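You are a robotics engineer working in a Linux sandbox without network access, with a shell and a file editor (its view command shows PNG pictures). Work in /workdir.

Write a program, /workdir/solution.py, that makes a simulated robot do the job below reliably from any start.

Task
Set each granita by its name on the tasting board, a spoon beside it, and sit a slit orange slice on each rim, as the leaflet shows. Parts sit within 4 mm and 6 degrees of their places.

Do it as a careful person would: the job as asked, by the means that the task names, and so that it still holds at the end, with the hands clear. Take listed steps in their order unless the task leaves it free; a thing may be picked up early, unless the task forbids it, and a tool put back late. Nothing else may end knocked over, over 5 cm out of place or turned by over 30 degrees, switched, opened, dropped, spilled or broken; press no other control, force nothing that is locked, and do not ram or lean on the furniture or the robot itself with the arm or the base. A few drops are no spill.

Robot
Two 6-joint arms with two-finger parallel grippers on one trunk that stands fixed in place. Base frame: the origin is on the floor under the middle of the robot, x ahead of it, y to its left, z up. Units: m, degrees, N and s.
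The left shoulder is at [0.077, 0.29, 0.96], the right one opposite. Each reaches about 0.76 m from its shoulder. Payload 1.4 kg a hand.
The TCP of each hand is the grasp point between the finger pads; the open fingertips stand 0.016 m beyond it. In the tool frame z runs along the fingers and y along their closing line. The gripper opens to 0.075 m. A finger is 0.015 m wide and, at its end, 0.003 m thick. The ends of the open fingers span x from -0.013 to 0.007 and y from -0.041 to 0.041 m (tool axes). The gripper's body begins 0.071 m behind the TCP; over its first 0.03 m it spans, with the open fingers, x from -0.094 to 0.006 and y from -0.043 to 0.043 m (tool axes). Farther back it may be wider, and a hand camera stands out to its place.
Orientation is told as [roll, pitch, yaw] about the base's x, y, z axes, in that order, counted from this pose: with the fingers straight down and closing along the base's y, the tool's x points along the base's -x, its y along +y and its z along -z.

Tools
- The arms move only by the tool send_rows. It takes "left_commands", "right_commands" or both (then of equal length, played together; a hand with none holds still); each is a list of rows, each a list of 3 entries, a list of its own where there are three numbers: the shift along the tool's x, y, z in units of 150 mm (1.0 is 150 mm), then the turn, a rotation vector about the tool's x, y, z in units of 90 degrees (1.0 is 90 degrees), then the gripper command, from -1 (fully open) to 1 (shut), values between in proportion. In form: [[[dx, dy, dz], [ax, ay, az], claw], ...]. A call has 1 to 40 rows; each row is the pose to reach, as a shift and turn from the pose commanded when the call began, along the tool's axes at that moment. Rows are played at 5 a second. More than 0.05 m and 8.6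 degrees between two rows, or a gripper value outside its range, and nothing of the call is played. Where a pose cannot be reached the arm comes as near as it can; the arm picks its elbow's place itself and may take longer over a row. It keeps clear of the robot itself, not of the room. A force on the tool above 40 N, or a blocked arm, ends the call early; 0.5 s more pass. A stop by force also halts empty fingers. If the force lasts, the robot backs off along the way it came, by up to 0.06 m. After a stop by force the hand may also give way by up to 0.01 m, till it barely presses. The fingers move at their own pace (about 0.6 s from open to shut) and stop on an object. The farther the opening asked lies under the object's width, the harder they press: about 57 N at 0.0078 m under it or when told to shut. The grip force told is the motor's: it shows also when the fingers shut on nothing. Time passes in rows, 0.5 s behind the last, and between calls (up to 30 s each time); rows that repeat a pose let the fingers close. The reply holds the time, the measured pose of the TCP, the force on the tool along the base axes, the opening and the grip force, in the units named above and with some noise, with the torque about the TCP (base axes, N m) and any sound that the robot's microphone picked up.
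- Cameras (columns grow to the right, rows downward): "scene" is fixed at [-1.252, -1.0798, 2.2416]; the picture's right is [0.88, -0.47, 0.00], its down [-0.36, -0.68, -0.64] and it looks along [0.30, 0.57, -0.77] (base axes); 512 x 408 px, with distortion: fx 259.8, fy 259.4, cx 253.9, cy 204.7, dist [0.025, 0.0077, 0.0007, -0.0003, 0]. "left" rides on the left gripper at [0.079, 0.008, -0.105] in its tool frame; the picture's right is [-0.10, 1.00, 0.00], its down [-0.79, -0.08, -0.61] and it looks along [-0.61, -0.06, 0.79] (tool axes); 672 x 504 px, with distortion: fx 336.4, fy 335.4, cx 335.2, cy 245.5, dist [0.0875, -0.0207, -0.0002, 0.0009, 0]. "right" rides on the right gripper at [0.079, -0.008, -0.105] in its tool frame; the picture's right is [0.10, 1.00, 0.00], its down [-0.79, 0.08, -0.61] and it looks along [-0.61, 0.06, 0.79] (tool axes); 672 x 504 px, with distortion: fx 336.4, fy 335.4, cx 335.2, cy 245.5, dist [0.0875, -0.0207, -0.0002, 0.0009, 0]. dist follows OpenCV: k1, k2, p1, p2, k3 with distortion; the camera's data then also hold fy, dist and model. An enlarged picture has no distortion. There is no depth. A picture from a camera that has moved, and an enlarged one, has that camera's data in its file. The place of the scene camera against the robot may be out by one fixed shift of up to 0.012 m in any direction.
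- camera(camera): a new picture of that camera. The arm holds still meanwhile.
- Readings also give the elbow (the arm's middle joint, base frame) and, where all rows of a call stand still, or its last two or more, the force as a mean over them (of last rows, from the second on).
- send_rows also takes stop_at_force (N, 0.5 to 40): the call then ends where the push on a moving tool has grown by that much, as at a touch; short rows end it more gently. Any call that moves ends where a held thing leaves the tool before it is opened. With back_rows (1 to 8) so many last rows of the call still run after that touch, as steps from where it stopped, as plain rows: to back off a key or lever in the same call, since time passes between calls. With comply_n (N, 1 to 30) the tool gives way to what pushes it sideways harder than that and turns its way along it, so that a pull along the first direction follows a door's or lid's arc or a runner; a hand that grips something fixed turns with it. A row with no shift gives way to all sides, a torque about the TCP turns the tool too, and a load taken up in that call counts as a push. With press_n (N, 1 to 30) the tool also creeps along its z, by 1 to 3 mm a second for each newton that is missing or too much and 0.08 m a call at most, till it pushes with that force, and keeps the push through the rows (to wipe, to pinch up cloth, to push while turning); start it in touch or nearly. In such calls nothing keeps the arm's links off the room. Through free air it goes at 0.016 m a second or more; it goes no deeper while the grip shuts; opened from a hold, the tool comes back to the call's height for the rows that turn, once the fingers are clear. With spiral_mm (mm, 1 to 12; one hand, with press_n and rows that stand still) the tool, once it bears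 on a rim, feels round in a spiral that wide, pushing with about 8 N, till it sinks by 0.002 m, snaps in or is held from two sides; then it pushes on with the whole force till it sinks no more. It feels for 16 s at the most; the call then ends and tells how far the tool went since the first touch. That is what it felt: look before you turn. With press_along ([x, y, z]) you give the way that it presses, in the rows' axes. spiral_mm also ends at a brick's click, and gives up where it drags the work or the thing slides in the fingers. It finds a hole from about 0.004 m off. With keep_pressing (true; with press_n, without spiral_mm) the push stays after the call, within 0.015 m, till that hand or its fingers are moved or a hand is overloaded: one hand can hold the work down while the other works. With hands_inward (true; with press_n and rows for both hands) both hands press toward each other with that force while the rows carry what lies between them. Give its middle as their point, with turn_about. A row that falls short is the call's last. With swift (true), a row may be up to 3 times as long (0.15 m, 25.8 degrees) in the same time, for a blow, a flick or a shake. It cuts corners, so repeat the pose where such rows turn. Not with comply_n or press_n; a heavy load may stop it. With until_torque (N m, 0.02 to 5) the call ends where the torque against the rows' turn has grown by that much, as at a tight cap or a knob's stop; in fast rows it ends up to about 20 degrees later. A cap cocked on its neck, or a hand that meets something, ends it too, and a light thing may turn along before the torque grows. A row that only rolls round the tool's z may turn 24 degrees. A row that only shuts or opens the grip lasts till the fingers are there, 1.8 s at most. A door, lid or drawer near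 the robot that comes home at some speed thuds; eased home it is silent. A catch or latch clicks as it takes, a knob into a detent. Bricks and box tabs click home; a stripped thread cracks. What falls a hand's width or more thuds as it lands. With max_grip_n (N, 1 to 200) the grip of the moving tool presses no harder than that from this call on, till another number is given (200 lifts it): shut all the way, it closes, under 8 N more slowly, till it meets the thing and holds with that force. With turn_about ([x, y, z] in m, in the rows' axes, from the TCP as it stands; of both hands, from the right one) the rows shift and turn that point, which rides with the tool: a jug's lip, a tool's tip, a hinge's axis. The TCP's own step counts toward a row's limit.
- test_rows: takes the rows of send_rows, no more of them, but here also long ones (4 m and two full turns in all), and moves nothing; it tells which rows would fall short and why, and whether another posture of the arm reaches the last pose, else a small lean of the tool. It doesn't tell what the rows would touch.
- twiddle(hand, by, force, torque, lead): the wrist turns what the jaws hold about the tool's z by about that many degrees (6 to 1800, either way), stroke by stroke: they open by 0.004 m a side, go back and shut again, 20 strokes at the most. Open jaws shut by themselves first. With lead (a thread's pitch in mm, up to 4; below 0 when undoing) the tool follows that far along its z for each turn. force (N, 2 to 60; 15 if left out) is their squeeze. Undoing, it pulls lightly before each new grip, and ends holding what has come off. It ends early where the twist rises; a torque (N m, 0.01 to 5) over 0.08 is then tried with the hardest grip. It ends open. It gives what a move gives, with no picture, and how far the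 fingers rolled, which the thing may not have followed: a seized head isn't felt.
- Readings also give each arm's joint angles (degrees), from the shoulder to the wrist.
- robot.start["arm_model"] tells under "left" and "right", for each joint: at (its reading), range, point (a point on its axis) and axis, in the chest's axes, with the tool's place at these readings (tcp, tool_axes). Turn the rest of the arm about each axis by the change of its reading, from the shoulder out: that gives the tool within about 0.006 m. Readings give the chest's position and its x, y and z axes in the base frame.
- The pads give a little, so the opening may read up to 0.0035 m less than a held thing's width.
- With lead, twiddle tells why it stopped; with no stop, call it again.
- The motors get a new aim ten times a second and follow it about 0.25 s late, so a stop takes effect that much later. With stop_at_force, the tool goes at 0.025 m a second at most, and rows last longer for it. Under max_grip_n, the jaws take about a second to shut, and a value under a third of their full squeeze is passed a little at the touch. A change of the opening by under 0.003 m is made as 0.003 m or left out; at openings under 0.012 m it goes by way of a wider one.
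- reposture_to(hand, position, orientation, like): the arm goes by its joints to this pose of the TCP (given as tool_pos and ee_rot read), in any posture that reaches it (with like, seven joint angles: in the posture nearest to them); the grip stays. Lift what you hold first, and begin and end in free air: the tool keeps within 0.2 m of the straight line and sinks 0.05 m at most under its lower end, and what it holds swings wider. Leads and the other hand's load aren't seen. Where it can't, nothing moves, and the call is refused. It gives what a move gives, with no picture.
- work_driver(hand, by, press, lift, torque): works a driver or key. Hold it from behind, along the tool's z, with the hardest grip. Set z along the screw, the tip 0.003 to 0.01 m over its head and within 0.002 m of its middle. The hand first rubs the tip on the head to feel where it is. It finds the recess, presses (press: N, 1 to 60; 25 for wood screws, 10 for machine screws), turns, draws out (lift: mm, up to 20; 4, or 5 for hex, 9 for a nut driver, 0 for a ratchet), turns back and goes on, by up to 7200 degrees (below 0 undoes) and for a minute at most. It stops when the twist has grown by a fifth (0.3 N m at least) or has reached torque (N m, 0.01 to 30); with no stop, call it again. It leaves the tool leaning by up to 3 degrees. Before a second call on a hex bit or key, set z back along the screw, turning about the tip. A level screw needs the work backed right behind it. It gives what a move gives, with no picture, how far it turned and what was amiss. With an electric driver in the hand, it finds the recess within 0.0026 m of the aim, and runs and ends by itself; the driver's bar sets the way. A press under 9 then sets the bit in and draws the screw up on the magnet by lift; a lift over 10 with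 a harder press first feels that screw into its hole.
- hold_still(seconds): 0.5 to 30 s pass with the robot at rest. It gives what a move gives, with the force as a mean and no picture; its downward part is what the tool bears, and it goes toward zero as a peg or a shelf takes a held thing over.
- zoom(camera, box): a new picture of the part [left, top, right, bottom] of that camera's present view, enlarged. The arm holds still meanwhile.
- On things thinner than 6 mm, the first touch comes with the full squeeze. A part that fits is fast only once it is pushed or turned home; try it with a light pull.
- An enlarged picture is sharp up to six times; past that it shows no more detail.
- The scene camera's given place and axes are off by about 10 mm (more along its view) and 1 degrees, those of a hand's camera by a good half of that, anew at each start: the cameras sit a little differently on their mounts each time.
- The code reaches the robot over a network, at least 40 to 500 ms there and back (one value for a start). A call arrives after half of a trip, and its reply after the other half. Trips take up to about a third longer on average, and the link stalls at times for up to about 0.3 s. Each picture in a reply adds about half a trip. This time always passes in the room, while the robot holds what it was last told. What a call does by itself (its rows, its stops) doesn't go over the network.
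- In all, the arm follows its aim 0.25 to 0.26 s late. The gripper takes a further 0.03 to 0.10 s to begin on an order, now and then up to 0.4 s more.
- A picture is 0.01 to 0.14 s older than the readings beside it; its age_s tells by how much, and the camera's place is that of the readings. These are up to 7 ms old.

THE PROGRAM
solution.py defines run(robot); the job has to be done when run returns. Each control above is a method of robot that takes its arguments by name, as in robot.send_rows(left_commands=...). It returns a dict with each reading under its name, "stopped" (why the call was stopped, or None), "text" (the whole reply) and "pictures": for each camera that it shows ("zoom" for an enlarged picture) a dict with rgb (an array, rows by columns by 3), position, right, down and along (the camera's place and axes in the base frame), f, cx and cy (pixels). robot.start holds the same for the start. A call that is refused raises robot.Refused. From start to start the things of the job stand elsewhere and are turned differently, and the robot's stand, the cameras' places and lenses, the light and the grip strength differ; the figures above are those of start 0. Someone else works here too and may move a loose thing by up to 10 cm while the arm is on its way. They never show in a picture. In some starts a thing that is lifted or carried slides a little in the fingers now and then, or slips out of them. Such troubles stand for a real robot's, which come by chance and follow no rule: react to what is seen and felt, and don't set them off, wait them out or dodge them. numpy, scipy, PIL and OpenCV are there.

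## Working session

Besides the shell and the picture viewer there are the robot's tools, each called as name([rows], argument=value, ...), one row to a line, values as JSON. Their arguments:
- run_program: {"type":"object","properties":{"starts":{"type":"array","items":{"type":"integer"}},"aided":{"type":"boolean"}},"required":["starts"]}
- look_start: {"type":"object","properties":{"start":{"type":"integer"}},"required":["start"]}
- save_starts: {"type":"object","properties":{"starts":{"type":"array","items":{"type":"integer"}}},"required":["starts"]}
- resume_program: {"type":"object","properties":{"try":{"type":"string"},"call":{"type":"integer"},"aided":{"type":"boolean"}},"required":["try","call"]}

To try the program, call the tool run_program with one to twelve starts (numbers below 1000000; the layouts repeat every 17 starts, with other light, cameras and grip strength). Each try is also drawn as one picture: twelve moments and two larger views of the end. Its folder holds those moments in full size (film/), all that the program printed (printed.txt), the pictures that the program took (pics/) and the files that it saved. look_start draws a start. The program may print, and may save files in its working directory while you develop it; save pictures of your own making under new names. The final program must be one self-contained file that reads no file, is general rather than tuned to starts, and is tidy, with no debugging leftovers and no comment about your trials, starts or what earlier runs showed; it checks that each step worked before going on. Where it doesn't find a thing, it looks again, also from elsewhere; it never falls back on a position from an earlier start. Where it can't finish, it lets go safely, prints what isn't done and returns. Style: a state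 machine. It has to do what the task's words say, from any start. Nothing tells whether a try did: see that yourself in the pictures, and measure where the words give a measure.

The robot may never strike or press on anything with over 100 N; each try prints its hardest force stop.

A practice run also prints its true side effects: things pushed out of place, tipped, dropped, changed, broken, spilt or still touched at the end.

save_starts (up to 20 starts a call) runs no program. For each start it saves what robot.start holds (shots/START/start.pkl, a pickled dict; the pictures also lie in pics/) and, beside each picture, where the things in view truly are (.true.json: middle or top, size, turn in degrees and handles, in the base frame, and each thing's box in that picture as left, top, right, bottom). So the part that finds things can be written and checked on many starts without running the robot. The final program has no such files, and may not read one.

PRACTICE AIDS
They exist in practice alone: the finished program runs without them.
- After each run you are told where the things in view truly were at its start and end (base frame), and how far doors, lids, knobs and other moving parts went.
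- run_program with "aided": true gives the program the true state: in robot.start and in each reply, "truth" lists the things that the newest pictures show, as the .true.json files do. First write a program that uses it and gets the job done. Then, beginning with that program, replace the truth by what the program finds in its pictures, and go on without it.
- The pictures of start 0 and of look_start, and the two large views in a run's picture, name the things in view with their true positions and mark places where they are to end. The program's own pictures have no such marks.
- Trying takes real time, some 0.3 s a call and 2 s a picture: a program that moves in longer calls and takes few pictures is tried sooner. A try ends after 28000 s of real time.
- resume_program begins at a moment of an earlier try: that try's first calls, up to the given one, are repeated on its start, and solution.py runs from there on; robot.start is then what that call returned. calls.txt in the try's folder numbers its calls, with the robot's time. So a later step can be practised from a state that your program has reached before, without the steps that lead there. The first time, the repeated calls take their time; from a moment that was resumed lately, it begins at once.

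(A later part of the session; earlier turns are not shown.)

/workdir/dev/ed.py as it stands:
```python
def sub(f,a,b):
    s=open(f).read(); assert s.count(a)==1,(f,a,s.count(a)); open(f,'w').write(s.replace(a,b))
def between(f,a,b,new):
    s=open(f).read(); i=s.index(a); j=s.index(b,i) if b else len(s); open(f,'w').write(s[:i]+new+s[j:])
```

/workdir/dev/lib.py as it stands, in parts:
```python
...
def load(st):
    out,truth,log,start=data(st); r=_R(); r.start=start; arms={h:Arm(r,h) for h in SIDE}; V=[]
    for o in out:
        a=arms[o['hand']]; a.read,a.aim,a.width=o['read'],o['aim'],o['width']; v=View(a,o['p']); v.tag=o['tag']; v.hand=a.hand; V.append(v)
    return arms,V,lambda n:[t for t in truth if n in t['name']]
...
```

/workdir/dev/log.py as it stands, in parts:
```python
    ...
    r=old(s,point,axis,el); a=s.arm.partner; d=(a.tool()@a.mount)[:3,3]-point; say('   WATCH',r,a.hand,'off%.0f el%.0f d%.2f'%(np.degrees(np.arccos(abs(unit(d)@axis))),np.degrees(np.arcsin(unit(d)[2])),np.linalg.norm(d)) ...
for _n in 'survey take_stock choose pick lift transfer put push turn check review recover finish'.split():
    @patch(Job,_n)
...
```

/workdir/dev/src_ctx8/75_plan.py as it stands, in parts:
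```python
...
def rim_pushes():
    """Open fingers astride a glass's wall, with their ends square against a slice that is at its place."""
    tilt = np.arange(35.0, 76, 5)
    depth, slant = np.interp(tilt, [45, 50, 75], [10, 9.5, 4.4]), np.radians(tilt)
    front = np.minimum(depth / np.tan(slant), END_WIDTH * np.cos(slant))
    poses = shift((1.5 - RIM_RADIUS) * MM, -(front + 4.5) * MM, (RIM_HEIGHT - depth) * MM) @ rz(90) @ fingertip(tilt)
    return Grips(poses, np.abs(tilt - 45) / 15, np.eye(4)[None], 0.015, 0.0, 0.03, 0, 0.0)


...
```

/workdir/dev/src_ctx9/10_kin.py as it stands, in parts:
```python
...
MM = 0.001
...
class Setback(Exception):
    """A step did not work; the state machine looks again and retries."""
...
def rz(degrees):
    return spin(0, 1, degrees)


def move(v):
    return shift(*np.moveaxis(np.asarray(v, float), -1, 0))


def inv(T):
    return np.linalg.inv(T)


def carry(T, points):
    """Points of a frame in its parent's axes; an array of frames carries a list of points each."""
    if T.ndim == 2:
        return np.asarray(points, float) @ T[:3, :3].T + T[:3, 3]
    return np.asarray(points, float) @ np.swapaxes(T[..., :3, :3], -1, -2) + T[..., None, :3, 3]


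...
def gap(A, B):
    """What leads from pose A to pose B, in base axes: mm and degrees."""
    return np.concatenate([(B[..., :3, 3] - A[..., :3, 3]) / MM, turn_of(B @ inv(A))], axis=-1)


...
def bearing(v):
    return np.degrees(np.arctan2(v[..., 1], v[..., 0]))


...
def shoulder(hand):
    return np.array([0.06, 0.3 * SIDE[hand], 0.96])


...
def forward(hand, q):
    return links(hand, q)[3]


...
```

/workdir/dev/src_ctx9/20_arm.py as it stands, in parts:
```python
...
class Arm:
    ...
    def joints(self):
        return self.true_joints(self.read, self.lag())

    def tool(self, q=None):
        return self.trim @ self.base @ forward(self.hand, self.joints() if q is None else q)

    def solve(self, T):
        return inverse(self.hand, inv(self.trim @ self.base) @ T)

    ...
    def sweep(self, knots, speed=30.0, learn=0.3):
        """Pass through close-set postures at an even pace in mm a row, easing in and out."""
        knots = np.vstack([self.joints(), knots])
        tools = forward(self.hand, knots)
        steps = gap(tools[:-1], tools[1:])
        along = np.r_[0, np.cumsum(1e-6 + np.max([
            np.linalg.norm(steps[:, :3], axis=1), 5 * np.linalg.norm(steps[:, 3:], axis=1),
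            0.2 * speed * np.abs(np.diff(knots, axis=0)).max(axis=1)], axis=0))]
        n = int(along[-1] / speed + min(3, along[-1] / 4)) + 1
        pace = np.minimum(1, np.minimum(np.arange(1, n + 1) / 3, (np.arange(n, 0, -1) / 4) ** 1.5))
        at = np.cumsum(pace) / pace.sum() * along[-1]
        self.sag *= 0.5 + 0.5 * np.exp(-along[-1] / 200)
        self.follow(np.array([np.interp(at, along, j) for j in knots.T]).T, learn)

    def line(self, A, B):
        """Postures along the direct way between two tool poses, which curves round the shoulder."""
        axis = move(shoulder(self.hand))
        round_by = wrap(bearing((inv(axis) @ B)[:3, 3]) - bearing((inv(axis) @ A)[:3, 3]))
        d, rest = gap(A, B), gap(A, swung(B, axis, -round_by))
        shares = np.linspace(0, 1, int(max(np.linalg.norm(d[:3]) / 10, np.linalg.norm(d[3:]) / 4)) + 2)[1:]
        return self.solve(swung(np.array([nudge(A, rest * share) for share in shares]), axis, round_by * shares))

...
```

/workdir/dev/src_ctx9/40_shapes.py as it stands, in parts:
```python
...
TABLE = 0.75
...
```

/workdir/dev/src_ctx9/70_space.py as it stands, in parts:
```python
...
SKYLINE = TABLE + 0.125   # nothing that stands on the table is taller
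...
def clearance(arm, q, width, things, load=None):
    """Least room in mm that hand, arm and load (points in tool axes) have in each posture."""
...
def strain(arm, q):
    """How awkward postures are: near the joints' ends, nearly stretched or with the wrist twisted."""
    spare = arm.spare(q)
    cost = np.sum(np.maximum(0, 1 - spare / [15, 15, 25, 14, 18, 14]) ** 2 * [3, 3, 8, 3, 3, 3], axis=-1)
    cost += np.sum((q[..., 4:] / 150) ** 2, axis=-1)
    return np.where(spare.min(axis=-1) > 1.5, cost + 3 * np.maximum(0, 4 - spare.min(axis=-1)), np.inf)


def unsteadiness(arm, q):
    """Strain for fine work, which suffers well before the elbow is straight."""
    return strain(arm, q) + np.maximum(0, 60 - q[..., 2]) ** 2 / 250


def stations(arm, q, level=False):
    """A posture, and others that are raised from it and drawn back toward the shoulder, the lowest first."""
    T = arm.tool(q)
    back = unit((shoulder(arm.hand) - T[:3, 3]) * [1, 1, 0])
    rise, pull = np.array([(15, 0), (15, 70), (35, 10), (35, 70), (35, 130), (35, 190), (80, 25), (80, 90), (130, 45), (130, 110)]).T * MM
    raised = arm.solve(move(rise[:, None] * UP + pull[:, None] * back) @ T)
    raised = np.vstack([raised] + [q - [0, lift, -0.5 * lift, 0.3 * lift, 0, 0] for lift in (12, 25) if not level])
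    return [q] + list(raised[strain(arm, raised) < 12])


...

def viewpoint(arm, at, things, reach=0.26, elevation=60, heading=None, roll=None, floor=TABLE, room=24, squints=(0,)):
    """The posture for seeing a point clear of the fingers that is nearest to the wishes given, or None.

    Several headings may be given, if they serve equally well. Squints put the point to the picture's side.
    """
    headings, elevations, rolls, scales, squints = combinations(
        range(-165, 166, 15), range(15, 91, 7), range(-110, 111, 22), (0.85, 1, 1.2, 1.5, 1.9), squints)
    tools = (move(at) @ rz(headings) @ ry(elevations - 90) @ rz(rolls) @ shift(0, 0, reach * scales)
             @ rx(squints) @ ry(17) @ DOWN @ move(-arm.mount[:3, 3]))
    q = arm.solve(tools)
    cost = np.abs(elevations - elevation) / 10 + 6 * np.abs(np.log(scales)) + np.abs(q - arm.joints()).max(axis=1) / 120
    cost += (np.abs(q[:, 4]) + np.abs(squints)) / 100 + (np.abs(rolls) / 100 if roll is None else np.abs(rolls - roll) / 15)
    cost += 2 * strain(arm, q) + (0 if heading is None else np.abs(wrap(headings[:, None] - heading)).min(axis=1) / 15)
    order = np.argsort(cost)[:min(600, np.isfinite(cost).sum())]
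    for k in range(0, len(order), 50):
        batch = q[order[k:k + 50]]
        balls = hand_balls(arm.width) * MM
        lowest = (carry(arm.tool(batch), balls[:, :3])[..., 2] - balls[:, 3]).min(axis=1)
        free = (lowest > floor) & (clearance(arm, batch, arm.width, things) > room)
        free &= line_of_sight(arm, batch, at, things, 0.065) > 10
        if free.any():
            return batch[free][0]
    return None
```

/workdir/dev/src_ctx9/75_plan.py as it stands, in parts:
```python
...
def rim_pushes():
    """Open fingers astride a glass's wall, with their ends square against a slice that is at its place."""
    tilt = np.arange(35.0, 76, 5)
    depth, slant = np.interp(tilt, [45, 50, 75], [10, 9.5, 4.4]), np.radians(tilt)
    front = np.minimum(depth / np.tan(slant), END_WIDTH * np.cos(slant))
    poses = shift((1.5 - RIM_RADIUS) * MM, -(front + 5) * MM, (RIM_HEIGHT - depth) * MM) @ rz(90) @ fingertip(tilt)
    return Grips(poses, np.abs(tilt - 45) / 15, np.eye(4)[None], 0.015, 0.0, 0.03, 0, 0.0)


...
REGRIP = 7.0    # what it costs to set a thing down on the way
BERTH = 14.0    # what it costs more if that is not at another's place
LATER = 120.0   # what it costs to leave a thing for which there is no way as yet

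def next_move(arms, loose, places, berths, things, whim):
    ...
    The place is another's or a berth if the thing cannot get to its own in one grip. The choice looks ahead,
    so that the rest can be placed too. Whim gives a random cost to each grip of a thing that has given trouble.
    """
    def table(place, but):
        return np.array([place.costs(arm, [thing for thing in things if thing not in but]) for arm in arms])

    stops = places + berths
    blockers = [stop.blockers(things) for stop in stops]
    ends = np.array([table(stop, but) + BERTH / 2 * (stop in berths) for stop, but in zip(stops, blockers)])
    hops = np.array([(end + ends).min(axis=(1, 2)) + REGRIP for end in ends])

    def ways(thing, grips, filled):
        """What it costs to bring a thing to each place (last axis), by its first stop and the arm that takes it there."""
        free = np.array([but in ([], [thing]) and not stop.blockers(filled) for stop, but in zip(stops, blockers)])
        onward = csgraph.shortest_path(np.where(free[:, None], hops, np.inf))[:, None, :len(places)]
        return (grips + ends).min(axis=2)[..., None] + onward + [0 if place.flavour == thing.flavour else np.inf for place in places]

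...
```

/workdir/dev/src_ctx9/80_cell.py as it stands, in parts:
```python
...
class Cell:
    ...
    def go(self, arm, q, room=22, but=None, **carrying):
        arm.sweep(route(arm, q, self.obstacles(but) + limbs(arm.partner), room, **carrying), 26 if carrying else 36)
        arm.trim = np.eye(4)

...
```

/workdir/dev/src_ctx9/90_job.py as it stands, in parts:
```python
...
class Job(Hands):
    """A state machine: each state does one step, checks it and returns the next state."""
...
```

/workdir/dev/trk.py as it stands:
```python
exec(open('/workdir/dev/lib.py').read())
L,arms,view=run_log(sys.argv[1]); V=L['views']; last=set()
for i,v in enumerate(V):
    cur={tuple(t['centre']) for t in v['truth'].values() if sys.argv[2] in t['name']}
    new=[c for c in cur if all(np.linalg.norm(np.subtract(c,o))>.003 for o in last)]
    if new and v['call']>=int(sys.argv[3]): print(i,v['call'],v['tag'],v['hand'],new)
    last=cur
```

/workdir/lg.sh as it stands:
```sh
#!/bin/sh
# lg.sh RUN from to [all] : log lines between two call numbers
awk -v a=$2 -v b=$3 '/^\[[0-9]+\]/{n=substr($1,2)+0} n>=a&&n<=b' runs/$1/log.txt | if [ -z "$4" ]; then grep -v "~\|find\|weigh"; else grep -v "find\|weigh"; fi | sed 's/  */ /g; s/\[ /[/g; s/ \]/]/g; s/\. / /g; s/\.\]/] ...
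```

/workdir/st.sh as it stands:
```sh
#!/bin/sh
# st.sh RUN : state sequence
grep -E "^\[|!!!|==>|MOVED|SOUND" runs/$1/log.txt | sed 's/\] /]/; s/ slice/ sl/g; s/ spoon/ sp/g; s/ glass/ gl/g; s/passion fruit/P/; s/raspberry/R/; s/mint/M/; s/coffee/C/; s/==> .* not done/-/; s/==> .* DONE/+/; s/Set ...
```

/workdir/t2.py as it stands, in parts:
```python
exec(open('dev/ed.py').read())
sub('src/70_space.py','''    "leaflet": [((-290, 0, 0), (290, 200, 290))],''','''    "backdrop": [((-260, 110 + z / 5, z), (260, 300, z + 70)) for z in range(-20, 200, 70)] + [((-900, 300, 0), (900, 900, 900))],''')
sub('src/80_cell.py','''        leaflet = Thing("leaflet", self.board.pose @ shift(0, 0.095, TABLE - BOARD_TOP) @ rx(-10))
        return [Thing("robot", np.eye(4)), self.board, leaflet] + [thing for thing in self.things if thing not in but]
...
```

```bash
cd /workdir && grep -c "blocked" runs/0{17,18,22}_*/log.txt | grep -v ":0"; grep -B3 "blocked" runs/022_start71/log.txt | cut -c1-140; grep -l "pick glass berth" runs/*/log.txt; cat > dev/t7.py <<'EOF'
exec(open('/workdir/dev/lib.py').read())
np.set_printoptions(precision=1)
R=[]
for d in sorted(glob.glob('/workdir/runs/022_*')+glob.glob('/workdir/runs/01[78]_*')):
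    L=pickle.load(open(d+'/log.pkl','rb'))
    for m in L['moves']:
        F=lambda q:forward(m['hand'],q); g=gap(F(m['read']),F(m['aim']))
        R.append((np.linalg.norm(g[:3]),np.linalg.norm(g[3:]),d[-2:],m['call'],m['tag'],m['n'],m['after'][2],np.linalg.norm(gap(F(m['before']),F(m['after']))[:3])))
R.sort(key=lambda r:-r[0])
for r in R[:14]: print('%.0f %.1f'%r[:2],*r[2:6],'el%.0f moved%.1f'%r[6:])
print(max(r[1] for r in R))
print([ (round(r[0]),round(r[7],1)) for r in R if r[7]<2][:12])
EOF
python3 dev/t7.py; grep -n "JOINT_LOW\b.*=\|JOINT_HIGH.*=" src/10_kin.py
```

```text
runs/017_start57/log.txt:1
runs/017_start61/log.txt:2
runs/017_start62/log.txt:1
runs/018_start66/log.txt:1
runs/022_start71/log.txt:1
runs/022_start78/log.txt:4
   look_in_hand glass [120] m0.53 s0.59 [ 0.7 -0.4  0.6  0.4 -2.   0. ] [-329.7  -15.9   65.2] yaw71.0 tilt2.1 | true [-328.3  -16.8   63. ]
[441] transfer glass
[442] put glass
!!! Setback('the left arm was stopped in row 4 (left hand): the arm was blocked; the commanded pose is now the measured one')
71 8.8 73 439 lift glass 2 el60 moved4.0
69 8.1 78 522 put glass 2 el46 moved1.0
69 9.3 69 430 put glass 2 el74 moved2.7
68 8.9 69 431 put glass 2 el74 moved3.2
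68 8.7 72 353 lift glass 2 el55 moved7.3
67 6.7 61 681 lift glass 7 el33 moved13.6
66 6.6 78 713 lift glass 7 el30 moved7.9
66 6.6 65 383 lift glass 7 el38 moved14.7
66 6.6 83 447 lift glass 7 el57 moved19.3
66 8.1 64 347 put glass 2 el53 moved3.7
65 6.3 66 643 lift glass 7 el36 moved15.7
65 6.7 51 729 lift glass 7 el32 moved24.0
65 7.8 56 410 lift glass 2 el58 moved10.7
65 6.3 79 468 lift glass 7 el44 moved23.8
9.284212401007817
[(69, np.float64(1.0)), (65, np.float64(0.8)), (65, np.float64(0.8)), (62, np.float64(1.8)), (62, np.float64(1.0)), (62, np.float64(1.3)), (60, np.float64(0.4)), (60, np.float64(0.7)), (59, np.float64(1.2)), (58, np.float64(0.8)), (58, np.float64(0.5)), (58, np.float64(0.6))]
109:JOINT_LOW = np.array([-140, -88, 20, -88, -88, -118.0])
110:JOINT_HIGH = np.array([140, 118, 175, 88, 88, 118.0])
```

```bash
cd /workdir && for f in runs/0{1[0-9],22}_*/log.txt; do awk -v f=$f '/^\[[0-9]+\]/{t=$0} /held thing|has left|not seen in/{print substr(f,6,11), t, substr($0,14,60)}' $f; done | cut -c1-110; ls -d runs/0{1[0-8],22}_* | wc -l
```

```text
014_start17 [1249] put glass a glass is not seen in the fingers')
014_start17 [1251] recover glass a glass is not seen in the fingers')
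014_start17 [1309] pick glass the coffee glass right a glass is not seen in the fingers')
014_start17 [1338] recover glass a glass is not seen in the fingers')
014_start17 [1392] pick glass the coffee glass right a glass is not seen in the fingers')
014_start17 [1414] recover glass a glass is not seen in the fingers')
014_start17 [1598] put glass a glass is not seen in the fingers')
014_start17 [1602] recover glass a glass is not seen in the fingers')
014_start17 [1665] pick slice the passion fruit slice left the left arm was stopped: stopped in row 4 (left ha
014_start17 [1731] pick slice the passion fruit slice left the left arm was stopped: stopped in row 4 (left ha
014_start17 [1791] pick slice the mint slice right the right arm was stopped: stopped in row 4 (right hand): t
014_start17 [2060] pick slice the passion fruit slice left a slice is not seen in the fingers')
014_start17 [2801] pick slice the passion fruit slice left a slice is not seen in the fingers')
016_start44 [444] lift spoon the right arm was stopped: stopped in row 7 (right hand): th
016_start44 [1025] transfer glass the right arm was stopped: stopped in row 9 (right hand): th
017_start57 [273] transfer glass the right arm was stopped: stopped in row 7 (right hand): th
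017_start61 [116] transfer spoon the left arm was stopped: stopped in row 7 (left hand): the 
018_start66 [519] lift glass the right arm was stopped in row 8 (right hand): the held th
018_start66 [805] lift glass the left arm was stopped in row 9 (left hand): the held thin
022_start78 [202] transfer spoon the right arm was stopped in row 10 (right hand): the held t
54
```

```bash
cd /workdir && for s in 67 68 69 70 71 72 73 75 77 79 83; do echo "$s: $(./st.sh 022_start$s | sed 's/\[[0-9]*\]//g; s/pick //g; s/survey take_stock//; s/ - push sl +/>+/g')"; done
```

```text
67:  R sp Rt + M sp Rt + C sp Rt + P sp L + P gl Rt + M gl Rt + R gl L - C gl Rt + R gl L + R sl L>+ M sl L - push sl>+ P sl L>+ C sl Rt>+ review sl finish sl 
68:  C sp Rt + P sp L + R sp Rt + M sp Rt + P gl Rt + M gl Rt + R gl L - C gl Rt + R gl L + C sl Rt>+ P sl L - push sl>+ R sl L>+ M sl L>+ review sl finish sl 
69:  MOVED C granita [-18. 54. 0.] R sp Rt + M sp Rt + C sp Rt + P sp L + P gl Rt + C gl L + M gl Rt + R gl L + C sl Rt + R sl Rt + M sl Rt + P sl Rt + review sl finish sl 
70:  MOVED P granita [ 80. -59. 0.] !!! ('a gl is not where it was expected') take_stock sp M sp Rt + R sp Rt + C sp Rt + P sp Rt + P gl Rt + R gl L - C gl Rt + M gl Rt + R gl L + R sl L>+ M sl L>+ C sl Rt - push sl>+ P sl L - push sl>+ review sl finish sl 
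71:  M sp Rt + P sp L + R sp Rt + sp berth Rt - C sp Rt + P gl Rt + C gl Rt + R gl L !!! ('left arm was stopped in row 4 (left hand): arm was blocked + M gl Rt + C sl Rt>+ M sl Rt>+ P sl L>+ R sl L>+ review sl finish sl 
72:  R sp Rt + M sp Rt + C sp Rt + P sp L + P gl Rt + C gl Rt + M gl Rt - M gl Rt + R gl L + R sl L>+ M sl L - push sl>+ C sl Rt>+ P sl L - push sl>+ review sl finish sl 
73:  R sp Rt + M sp Rt + C sp Rt + P sp Rt + P gl L - C gl Rt + P gl Rt + M gl Rt + R gl L + M sl Rt - push sl - push sl turn sl>+ C sl Rt>+ P sl L - push sl>+ R sl L - push sl>+ review sl finish sl 
75:  R sp Rt + M sp Rt - M sp Rt + C sp Rt + P sp L + R gl Rt - P gl L + M gl Rt + R gl L - C gl Rt + R gl L MOVED R granita [-5. 2. -3.] + C sl Rt>+ P sl L>+ R sl L>+ M sl L>+ review sl finish sl 
77:  M sp Rt + R sp Rt - R sp Rt + C sp Rt + sp berth Rt - P sp L + C gl Rt + P gl Rt + M gl Rt + R gl L + C sl Rt>+ R sl L>+ M sl L - push sl>+ P sl L - push sl>+ review sl finish sl 
79:  MOVED P granita [ 1. -77. 0.] !!! ('a gl is not where it was expected') take_stock sp R sp Rt + C sp Rt + M sp Rt + sp berth Rt - P sp L - P sp L + M gl Rt - P gl L + M gl L - C gl Rt + M gl Rt + R gl L + C sl Rt>+ R sl L - push sl turn sl - push sl>+ P sl L>+ M sl L>+ review sl finish sl 
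83:  R sp L + M sp Rt + C sp Rt + P sp L - P sp L + M gl Rt - P gl L + M gl Rt + C gl Rt + R gl L + C sl Rt>+ P sl L - push sl>+ R sl L - push sl turn sl>+ M sl L>+ review sl finish sl 
```

```bash
cd /workdir && ./st.sh 017_start57 | cut -c1-700; echo; ./lg.sh 017_start57 265 285 | cut -c1-140 | head -20; python3 dev/trk.py 017_start57 granita 255 | head -5; echo; python3 dev/trk.py 016_start44 granita 1015 | head -4; ./st.sh 018_start66 | cut -c300-1100
```

```text
[0]survey [57]take_stock [93]pick P sp L + [150]pick R sp Rt + [187]pick M sp Rt + [225]pick C sp Rt + [261]pick P gl Rt !!! ('right arm was stopped: stopped in row 7 (right hand): held thing left tool [278]take_stock gl [321]pick P gl Rt !!! ("way is beyond right arm's reach") !!! ('right arm was stopped: stopped in row 4 (right hand): arm was blocked + [406]pick M gl Rt + [462]pick C gl Rt + [519]pick R gl L !!! ('fingers do not get down to a gl') [543]take_stock gl [586]pick R gl L + [639]pick R sl L - [707]push sl - [744]push sl MOVED R granita [-3. 2. 2.] MOVED R granita [ 3. -1. -2.] - [778]push sl [778]turn sl - [803]push sl !!! ('fingers do not get down to a gl') [828]take_stock sl -

[271] lift glass
 look_in_hand glass [77] m0.58 s0.51 [0.9 -0.3 0.5 -0.6 -0.9 -0] [293.1 -191.9 59.8] yaw73.0 tilt1.0 | true [292.7 -192.1 60] y-34 t0
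 look_in_hand glass [77] m0.61 s0.51 [2.2 -0.7 1.4 -1.2 -2.8 0] [292.8 -192.4 60.7] yaw73.0 tilt3.0 | true [292.7 -192.1 60] y-34 t0
[273] transfer glass
!!! Setback('the right arm was stopped: stopped in row 7 (right hand): the held thing left the tool; the commanded pose is now the measured 
[274] recover glass
[278] take_stock glass
 fitted board [87, 82, 83, 78] m0.80 s0.66 [-0.1 0.1 0.1 0 0 0] 
 known {'spoon': 4, 'glass': 4, 'rail': 1, 'rest': 1, 'slice': 4} cpu19
77 273 lift glass right [(0.456, -0.367, 0.828)]
78 280 take_stock glass right [(0.493, -0.336, 0.803)]
97 337 lift glass right [(0.492, -0.336, 0.828)]
98 347 put glass right [(0.658, 0.135, 0.823)]
99 352 lift glass right [(0.66, 0.137, 0.846)]

204 1025 lift glass right [(0.504, -0.444, 0.827)]
205 1032 take_stock glass right [(0.623, -0.358, 0.785)]
224 1090 lift glass left [(0.613, 0.366, 0.829)]
225 1098 put glass left [(0.713, -0.024, 0.832)]
eft tool [523]take_stock gl [577]pick M gl Rt - [632]pick P gl L + [672]pick M gl Rt + [743]pick C gl Rt !!! ('right arm was stopped in row 10 (right hand): arm was blocked + [791]pick R gl L !!! ('left arm was stopped in row 9 (left hand): held thing left tool [809]take_stock gl MOVED R granita [-67. 2. 0.] [854]pick R gl L + [894]pick P sl L - [951]push sl !!! ('a sl is not seen at fingers') - [987]push sl !!! ('a sl is not seen at fingers') [1002]take_stock sl - [1053]push sl + [1098]pick M sl L - [1137]push sl + [1184]pick R sl L - [1226]push sl !!! ('a sl is not seen at fingers') - [1268]push sl !!! ('a sl is not seen at fingers') [1296]take_stock sl - [1341]push sl !!! ('a sl is not seen at fingers') [1359]take_stock sl - [1402]push sl + [1450]pick C sl Rt - [1496]push sl 
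```

```bash
cd /workdir && for s in 67 68 70 71 72 73 75 77 78 79 83; do awk -v s=$s '/^\[[0-9]+\] (pick|turn)/{p=0} /^\[[0-9]+\] push/{p=1} /inspect slice/{l=$0} /==>/{if(p){sub(/.*\] \[/,"[",l); gsub(/ +/," ",l); sub(/tilt.*true/,"|",l); sub(/ y-?[0-9]+ t.*/,"",l); print s,l,$NF}}' runs/022_start$s/log.txt; done | awk '{gsub(/\[ */,""); gsub(/ *\]/,""); printf "%s x%d y%.1f %s t%.0f %s;  ", $1,$2,$3,$5,$8,$NF=="DONE"?"":"NO"} NR%4==0{print ""}'
```

```text
67 x-118 y15.5 yaw1.3 t16 ;  67 x-2 y15.2 yaw4.5 t15 NO;  67 x-2 y18.6 yaw1.7 t18 ;  67 x-235 y17.8 yaw0.7 t19 ;  
67 x113 y18.3 yaw0.7 t17 ;  68 x113 y17.5 yaw3.1 t18 ;  68 x-235 y16.6 yaw6.0 t14 NO;  68 x-235 y19.3 yaw1.9 t17 ;  
68 x-118 y17.5 yaw0.9 t16 ;  68 x-2 y18.4 yaw2.8 t17 ;  70 x-118 y17.8 yaw2.5 t16 ;  70 x-2 y19.8 yaw0.1 t19 ;  
70 x113 y18.0 yaw4.6 t17 NO;  70 x113 y17.7 yaw2.4 t17 ;  70 x-235 y16.8 yaw4.5 t15 NO;  70 x-235 y17.9 yaw2.7 t16 ;  
71 x113 y16.6 yaw0.7 t15 ;  71 x-3 y16.2 yaw1.3 t15 ;  71 x-235 y17.7 yaw1.7 t16 ;  71 x-118 y16.4 yaw-0.3 t15 ;  
72 x-118 y18.9 yaw1.1 t19 ;  72 x-3 y17.9 yaw3.6 t18 NO;  72 x-2 y19.1 yaw2.3 t18 ;  72 x113 y18.6 yaw0.9 t18 ;  
72 x-234 y17.1 yaw6.4 t18 NO;  72 x-234 y20.2 yaw1.5 t21 ;  73 x-2 y20.9 yaw1.0 t20 NO;  73 x-2 y18.5 yaw1.1 t19 ;  
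73 x113 y18.5 yaw2.9 t18 ;  73 x-235 y16.1 yaw4.0 t15 NO;  73 x-234 y19.5 yaw2.1 t19 ;  73 x-118 y15.2 yaw4.1 t16 NO;  
73 x-119 y19.8 yaw0.8 t21 ;  75 x113 y18.4 yaw0.3 t18 ;  75 x-235 y15.5 yaw0.9 t14 ;  75 x-118 y17.8 yaw0.2 t16 ;  
75 x-2 y18.0 yaw0.7 t17 ;  77 x113 y17.6 yaw2.8 t18 ;  77 x-119 y17.4 yaw1.4 t17 ;  77 x-2 y15.2 yaw3.4 t15 NO;  
77 x-3 y17.5 yaw0.9 t17 ;  77 x-234 y18.2 yaw5.1 t18 NO;  77 x-234 y19.0 yaw2.9 t19 ;  78 x-2 y17.7 yaw1.7 t18 ;  
78 x113 y18.1 yaw0.8 t16 ;  78 x-234 y15.8 yaw5.2 t15 NO;  78 x-234 y19.7 yaw1.8 t19 ;  78 x-118 y15.1 yaw-1.0 t15 ;  
78 x-118 y15.1 yaw-1.0 t15 NO;  78 x-118 y15.1 yaw-1.0 t15 ;  79 x113 y18.5 yaw-0.0 t19 ;  79 x-118 y15.2 yaw1.9 t15 NO;  
79 x-118 y19.4 yaw1.6 t19 ;  79 x-235 y16.9 yaw-0.1 t14 ;  79 x-2 y15.4 yaw1.3 t15 ;  83 x112 y19.3 yaw-0.1 t20 ;  
83 x-234 y16.5 yaw4.3 t13 NO;  83 x-235 y16.7 yaw2.9 t14 ;  83 x-118 y16.8 yaw1.5 t16 ;  83 x-2 y18.2 yaw-0.2 t18 ;  
```

```bash
cd /workdir && python3 - <<'EOF'
exec(open('dev/ed.py').read())
f='src/75_plan.py'
sub(f,'BERTH = 14.0    # what it costs more if that is not at another\'s place\n','')
sub(f,' + BERTH / 2 * (stop in berths)','')
sub(f,'-(front + 5) * MM','-(front + 4.5) * MM')
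sub(f,'** 2 / 250','** 2 / 160')
sub('src/20_arm.py','0.2 * speed * np.abs(np.diff(knots, axis=0))','7 * np.abs(np.diff(knots, axis=0))')
sub('src/80_cell.py','26 if carrying else 36','18 if carrying else 36')
EOF
cat > dev/f11.py <<'EOF'
src=open('dev/fake.py').read()
head,tail=src.split('PATIENCE=3')
exec(head)
_rt=route
def route(arm,goal,things,room,load=None,level=False):
    k=_rt(arm,goal,things,room,load,level)
    if level:
        P=carry(arm.tool(k),load); z=P[...,2].min(axis=1); xy=P.mean(axis=1); s=np.r_[0,np.cumsum(np.linalg.norm(np.diff(xy,axis=0),axis=1))]
        O.append('(h%s e%d)'%(','.join('%d'%((np.interp(x,s,z)-TABLE)/MM) for x in np.linspace(0,s[-1],6)[1:-1]),k[:,2].min()))
    return k
_ch=Job.choose
Job.choose=lambda s: _ch(s) if len(s.done)<8 else None
exec('PATIENCE=3'+tail)
EOF
(python3 dev/f11.py 0 1 2 3 4 5 6 7 > /tmp/a.txt 2>&1 & python3 dev/f11.py 8 9 10 11 12 13 14 15 16 > /tmp/b.txt 2>&1; wait); cat /tmp/a.txt /tmp/b.txt | sed 's/ calls.*//; s/\(sp..\)\/[0-9]*/\1/g'
```

```text
0 sp2r sp1r sp0l sp3r (h36,48,58,68 e41) gl0r/59 (h112,133,153,151 e55) gl1l/54 (h104,89,72,56 e55) gl2r/54 (h101,90,81,71 e60) glbl/44 (h42,41,41,40 e58) gl3r/34
1 noview sp0l sp3r sp1r sp2r (h62,67,71,68 e55) gl0r/34 (h104,140,103,70 e121) gl2r/35 (h156,161,165,169 e46) gl3l/59 (h133,160,166,136 e40) gl1l/65
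2 sp3r sp2r sp0r sp1r (h36,48,58,68 e41) gl0r/64 (h40,40,40,40 e55) gl2r/45 (h46,67,86,105 e54) glbl/39 (h134,160,166,138 e56) gl1l/50 (h30,33,35,37 e58) gl3r/34
3 sp0l sp2r sp1r spbr sp3r (h35,34,33,32 e106) glbr/35 (h44,43,42,41 e58) gl0l/54 (h37,38,38,39 e56) gl2r/55 (h82,110,139,169 e51) gl3r/60 (h108,134,158,125 e45) gl1l/64
4 sp0l sp3r sp2r sp1r (h36,48,58,68 e38) gl0r/59 (h40,40,40,40 e53) gl2r/45 (h82,109,138,168 e49) gl3r/55 (h110,134,157,130 e54) gl1l/54
5 sp0r sp2r sp1r sp3r (h45,66,86,105 e58) glbl/49 (h105,96,88,79 e43) gl1l/59 (h42,41,41,40 e54) gl3r/34 (h64,102,137,169 e50) gl0r/54 (h109,132,155,134 e52) gl2r/40
6 sp3r sp2r sp0l sp1r (h28,33,38,42 e110) glbr/35 (h41,41,40,40 e59) gl2r/44 (h45,43,42,41 e55) gl0l/39 (h83,111,139,169 e54) gl3r/60 (h112,133,154,141 e60) gl1l/54
7 sp0l sp2r sp3r sp1r (h36,34,33,32 e103) glbr/34 (h44,43,42,41 e54) gl0l/40 (h123,137,105,72 e43) gl2r/60 (h99,81,63,47 e57) glbl/34 (h113,134,155,135 e54) gl1l/59 (h42,42,41,40 e59) gl3r/39
8 sp3r sp2r sp0l sp1r (h37,38,39,39 e47) gl0r/64 (h39,39,39,39 e60) gl2r/45 (h70,102,135,169 e51) gl3r/50 (h78,120,161,112 e50) gl1l/54
9 sp2r sp3r spbr spbr sp0l sp1r (h45,66,87,107 e58) glbl/34 (h25,26,28,29 e103) glbr/34 (h103,91,73,56 e57) gl1l/49 (h123,138,105,72 e56) gl2r/60 (h34,40,45,51 e57) gl3r/39 (h66,101,139,148 e54) gl0l/50
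10 sp1l sp0l sp3r sp2r (h27,32,37,42 e95) glbr/35 (h43,42,41,40 e57) gl0l/49 (h38,38,39,39 e46) gl2r/59 (h38,36,34,32 e57) glbl/35 (h111,134,157,129 e52) gl1l/54 (h33,39,45,51 e58) gl3r/54
11 sp3r sp1r spbr spbr sp0l sp2r (h28,33,38,42 e97) glbr/35 (h44,43,42,41 e57) gl0l/50 (h38,38,39,39 e53) gl2r/59 (h60,61,63,64 e59) glbl/49 (h130,159,165,136 e44) gl1l/64 (h30,32,35,37 e54) gl3r/49
12 sp2r spbr sp0l sp3r spbr sp1r (h36,47,58,68 e40) gl0r/64 (h40,40,40,40 e56) gl2r/40 (h82,110,140,164 e58) gl3r/55 (h124,160,166,129 e55) gl1l/49
13 sp2r sp0l sp3r sp1r (h28,33,38,42 e114) glbr/35 (h36,41,46,51 e57) gl0l/40 (h132,160,166,136 e50) gl1l/55 (h38,39,39,39 e60) gl2r/44 (h82,110,139,169 e49) gl3r/55
14 sp1r sp2r sp3r sp0r (h35,47,58,68 e50) gl0r/54 (h113,134,154,148 e54) gl1l/59 (h131,135,104,72 e36) gl2r/65 (h114,131,149,168 e53) gl3r/50
15 sp0l sp1l sp3r sp2r (h28,33,38,42 e95) glbr/35 (h45,43,42,41 e54) gl0l/49 (h101,85,70,55 e51) gl2r/59 (h70,103,137,160 e45) gl3r/55 (h84,118,152,130 e48) gl1l/54
16 sp0l sp2r sp3r sp1r (h36,34,33,32 e103) glbr/34 (h31,37,44,50 e55) gl1l/49 (h66,102,140,144 e60) gl0l/50 (h38,38,39,39 e59) gl2r/44 (h131,160,140,120 e56) gl3r/55 (h112,134,156,135 e54) gl1l/49Traceback (most recent call last):
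  File "<stdin>", line 6, in <module>
  File "<string>", line 2, in sub
AssertionError: ('src/75_plan.py', '** 2 / 250', 0)
```

```bash
cd /workdir && python3 - <<'EOF'
exec(open('dev/ed.py').read())
sub('src/70_space.py','** 2 / 250','** 2 / 160')
sub('src/20_arm.py','0.2 * speed * np.abs(np.diff(knots, axis=0))','7 * np.abs(np.diff(knots, axis=0))')
sub('src/80_cell.py','26 if carrying else 36','20 if carrying else 36')
between('src/70_space.py','def stations(','def viewpoint(','''def stations(arm, q, level):
    """Postures that are raised from a given one or drawn back toward the shoulder."""
    T = arm.tool(q)
    back = rz(bearing(shoulder(arm.hand) - T[:3, 3]))
    offsets = [(pull + rise / 4, aside, rise) for rise in (0, 15, 35, 80, 130)
               for pull, aside in ((-4, 0), (60, 0), (120, 0), (180, 0), (90, 60), (90, -60))]
    others = arm.solve(move(carry(back, np.array(offsets[1:]) * MM)) @ T)
    others = np.vstack([others] + [q - [0, lift, -0.5 * lift, 0.3 * lift, 0, 0] for lift in (12, 25) if not level])
    return others[strain(arm, others) < 12]


def route(arm, goal, things, room, load=None, level=False):
    """Postures that lead to a goal posture with so much room if it can be had; level keeps a load upright.

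    A load is carried low, round things rather than over them. An empty hand keeps over the skyline where it can.
    """
    def leg(a, b):
        steps = int(np.linalg.norm((a - b) * levers) / 12) + 2
        return arm.line(arm.tool(a), arm.tool(b)) if level else np.linspace(a, b, steps)[1:]

    def margins(q):
        return np.c_[arm.spare(q).min(axis=1), arm.tool(q)[:, 2, 3] / MM, clearance(arm, q, arm.width, things, load)]

    def tolls(q):
        """What postures cost for their want of margin, which near the way's ends need only grow."""
        away = np.linalg.norm((arm.tool(q)[:, None] - arm.tool(ends))[..., :3, 3:], axis=2) / MM
        enough, have = (at_ends + away * [0, 0.5, 0.15]).min(axis=1) - 1.5, margins(q)
        spare, height, free = np.where(have < enough, have, np.inf).T
        return np.select([(spare < 2) | (free < room / 3), free < room / 2, free < room, (height < SKYLINE / MM) & (load is None)],
                         [np.inf, 20000, 5000, 1500])

    levers, ends = [10, 9, 6, 4, 3, 2], np.array([arm.joints(), goal])
    at_ends, direct = margins(ends), leg(*ends)
    nodes = np.vstack([ends] + [stations(arm, q, level) for q in (*ends, direct[len(direct) // 2])])
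    rise = np.clip(margins(nodes)[:, 1] - at_ends[:, 1].min(), 0, 80) * (load is not None)
    lengths = np.linalg.norm((nodes[:, None] - nodes) * levers, axis=2) * (1 + np.add.outer(rise, rise) / 50) + 40
    costs, checked = lengths + np.maximum.outer(*[tolls(nodes)] * 2), {}
    while True:
        remaining, onward = csgraph.dijkstra(costs.T, indices=1, return_predecessors=True)
        if np.isinf(remaining[0]):
            raise Setback(f"the {arm.hand} arm has no free way")
        way, hop = [], (0, onward[0])
        while hop in checked:
            way, hop = way + [checked[hop]], (hop[1], onward[hop[1]])
        if hop[0] == 1:
            return np.vstack(way)
        knots = checked[hop] = leg(*nodes[list(hop)])
        smooth = np.abs(np.diff([nodes[hop[0]], *knots], axis=0)).max() < 25
        costs[hop] = lengths[hop] + tolls(knots).max() if smooth else np.inf


''')
f='dev/f11.py'
sub(f,"    k=_rt(arm,goal,things,room,load,level)\n","    t=time.time(); k=_rt(arm,goal,things,room,load,level); TT.append(time.time()-t)\n")
sub(f,"_rt=route\n","_rt=route; TT=[]; HH=[]\n")
sub(f,"        O.append('(h","        HH.extend((np.interp(np.arange(0,s[-1],.01),s,z)-TABLE)/MM); O.append('(h")
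open(f,'a').write("print('route time',np.sum(TT),np.max(TT),'cm total',len(HH),'>55',np.sum(np.array(HH)>55),'>75',np.sum(np.array(HH)>75))\n")
EOF
cat > hh.sh <<'EOF'
(python3 dev/f11.py 0 1 2 3 4 5 6 7 > /tmp/a.txt 2>&1 & python3 dev/f11.py 8 9 10 11 12 13 14 15 16 > /tmp/b.txt 2>&1; wait); cat /tmp/a.txt /tmp/b.txt | sed 's/ calls.*//; s/ sp..\/[0-9]*//g; s/\(gl..\)\/[0-9]*/\1/g'
EOF
sh hh.sh
```

```text
0 (h39,39,39,39 e41) gl0r (h38,36,34,32 e60) glbl (h28,32,37,40 e55) gl1l (h38,38,39,39 e60) gl2r (h34,38,39,39 e58) gl3r
1 noview (h35,46,43,40 e55) gl0r (h23,32,45,43 e121) gl2r (h40,46,43,40 e46) slow3 gl3l (h26,41,40,39 e46) gl1l
2 (h35,44,45,42 e41) gl0r (h25,27,28,29 e56) glbl (h89,145,145,119 e48) gl1l (h33,41,45,42 e57) gl2r (h31,33,35,37 e58) gl3r
3 (h30,37,39,35 e105) glbr (h32,41,45,42 e57) gl2r (h39,46,48,44 e58) gl0l (h30,33,36,39 e53) gl3r (h32,32,37,40 e45) gl1l
4 (h35,44,45,42 e50) gl0r (h35,43,46,43 e55) gl2r (h35,44,34,39 e60) slow5 gl3r (h33,36,39,40 e54) gl1l
5 (h33,41,63,65 e57) glbl (h30,34,38,39 e43) gl1l (h32,35,36,38 e62) gl3r (h36,46,43,39 e50) gl0r (h23,31,42,53 e60) gl2r
6 (h32,39,40,35 e112) glbr (h39,46,48,44 e55) gl0l (h37,45,47,43 e59) gl2r (h44,66,56,41 e58) slow8 gl3r (h29,36,62,53 e60) slow4 gl1l
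7 (h30,37,40,35 e105) glbr (h39,47,48,44 e54) gl0l (h31,41,41,40 e48) gl2r (h25,35,42,36 e58) glbl (h27,32,36,40 e58) slow4 gl1l (h34,39,40,40 e60) gl3r
route time 85.55795788764954 7.8423333168029785 cm total 1633 >55 97 >75 30
8 (h38,38,39,39 e47) gl0r (h39,39,39,39 e60) gl2r (h46,66,34,39 e65) slow9 gl3r (h48,51,54,40 e50) gl1l
9 (h30,37,40,35 e104) glbr (h39,46,48,44 e60) gl0l (h25,27,27,30 e61) glbl (h89,145,146,119 e46) gl1l (h42,41,41,40 e60) gl2r (h33,35,37,38 e60) gl3r
10 (h24,26,27,29 e97) glbr (h38,46,47,43 e57) gl0l (h38,38,39,39 e46) gl2r (h38,36,34,32 e57) glbl (h26,40,40,39 e52) gl1l (h32,35,36,38 e60) gl3r
11 (h32,38,40,35 e99) glbr (h39,46,48,44 e57) gl0l (h38,38,39,39 e53) gl2r (h25,30,41,36 e59) glbl (h24,39,39,39 e50) slow4 gl1l (h30,33,35,37 e54) gl3r
12 (h39,39,39,39 e40) gl0r (h40,40,40,40 e56) gl2r (h34,43,45,40 e60) gl3r (h33,33,38,39 e58) gl1l
13 (h32,38,40,35 e115) glbr (h39,47,49,44 e56) gl0l (h27,41,49,51 e54) slow4 gl1l (h33,42,45,42 e60) gl2r (h26,28,33,39 e63) slow5 gl3r
14 (h34,43,45,42 e50) gl0r (h89,147,146,123 e52) slow4 gl1l (h27,41,41,40 e42) gl2r (h45,64,62,41 e65) slow9 gl3r
15 (h30,37,39,35 e97) glbr (h39,47,48,44 e54) gl0l (h37,38,38,39 e53) gl2r (h25,29,34,39 e62) slow6 gl3r (h32,35,38,39 e58) gl1l
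16 (h30,37,40,35 e105) glbr (h39,47,48,44 e60) gl0l (h33,42,45,42 e59) gl2r (h41,57,48,30 e59) glbl (h87,143,147,120 e45) gl1l (h31,33,35,37 e60) gl3r
route time 101.86327767372131 9.265539407730103 cm total 1839 >55 167 >75 101
```

```bash
cd /workdir && grep -h MOVED runs/0*/log.txt | grep -v granita | cut -c1-60 | head; cat > dev/t7.py <<'EOF'
exec(open('/workdir/dev/lib.py').read())
np.set_printoptions(precision=1)
R={}
for d in sorted(glob.glob('/workdir/runs/022_*')+glob.glob('/workdir/runs/018_*')):
    L=pickle.load(open(d+'/log.pkl','rb')); M=L['moves']
    for a,m in zip(M,M[1:]):
        if a['tag'].startswith('transfer') and m['tag'].startswith('put'):
            F=lambda q:forward(a['hand'],q); g=gap(F(a['goal']),F(a['after']))[:3]
            f=[f for f in L['fits'] if f['who'] in('sight','hang') and a['call']<L['views'][f['views'][0]]['call']<a['call']+9]
            if f: P=f[0]['guess'].copy(); P[:3,3]=F(a['after'])[:3,3]; e=-gap(P,f[0]['pose']@inv(f[0]['guess'])@P)[:3]; R.setdefault(a['tag'],[]).append(np.r_[g,e,g+e])
for k,v in R.items(): v=np.array(v); print(k,len(v),'\n',v.mean(0),'\n',v.std(0),'\n',np.sort(v[:,8])[:8])
EOF
python3 dev/t7.py
```

```text
   MOVED garnish rail [ 3. -1.  0.]
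   MOVED garnish rail [ 4. -2.  0.]
   MOVED garnish rail [ 2. -1.  0.]
   MOVED garnish rail [2. 0. 0.]
   MOVED garnish rail [ 3. -1.  0.]
   MOVED garnish rail [-2.  2.  0.]
   MOVED garnish rail [ 5. -4.  0.]
   MOVED garnish rail [2. 0. 0.]
   MOVED garnish rail [ 8. -3.  0.]
   MOVED garnish rail [ 2. -1.  0.]
transfer spoon 79 
 [-0.9 -0.1 -1.4 -0.  -0.3  0.1 -0.9 -0.4 -1.3] 
 [1.7 1.4 1.7 0.7 0.8 0.6 1.9 1.8 1.9] 
 [-7.8 -7.  -5.1 -4.8 -3.8 -3.8 -3.8 -3.4]
transfer glass 80 
 [-1.2  0.3 -2.3 -0.8 -0.1 -0.9 -1.9  0.2 -3.2] 
 [1.6 1.7 2.6 1.3 0.7 1.1 2.  1.9 2.8] 
 [-10.1  -9.4  -9.2  -9.2  -8.6  -8.   -7.2  -7. ]
transfer slice 64 
 [-0.8  1.5 -3.7 -0.3 -0.3 -0.6 -1.1  1.2 -4.3] 
 [1.7 2.2 2.8 1.3 1.6 0.8 2.1 2.4 3.1] 
 [-18.  -12.4 -10.1  -8.4  -8.1  -7.9  -7.6  -7.5]
```

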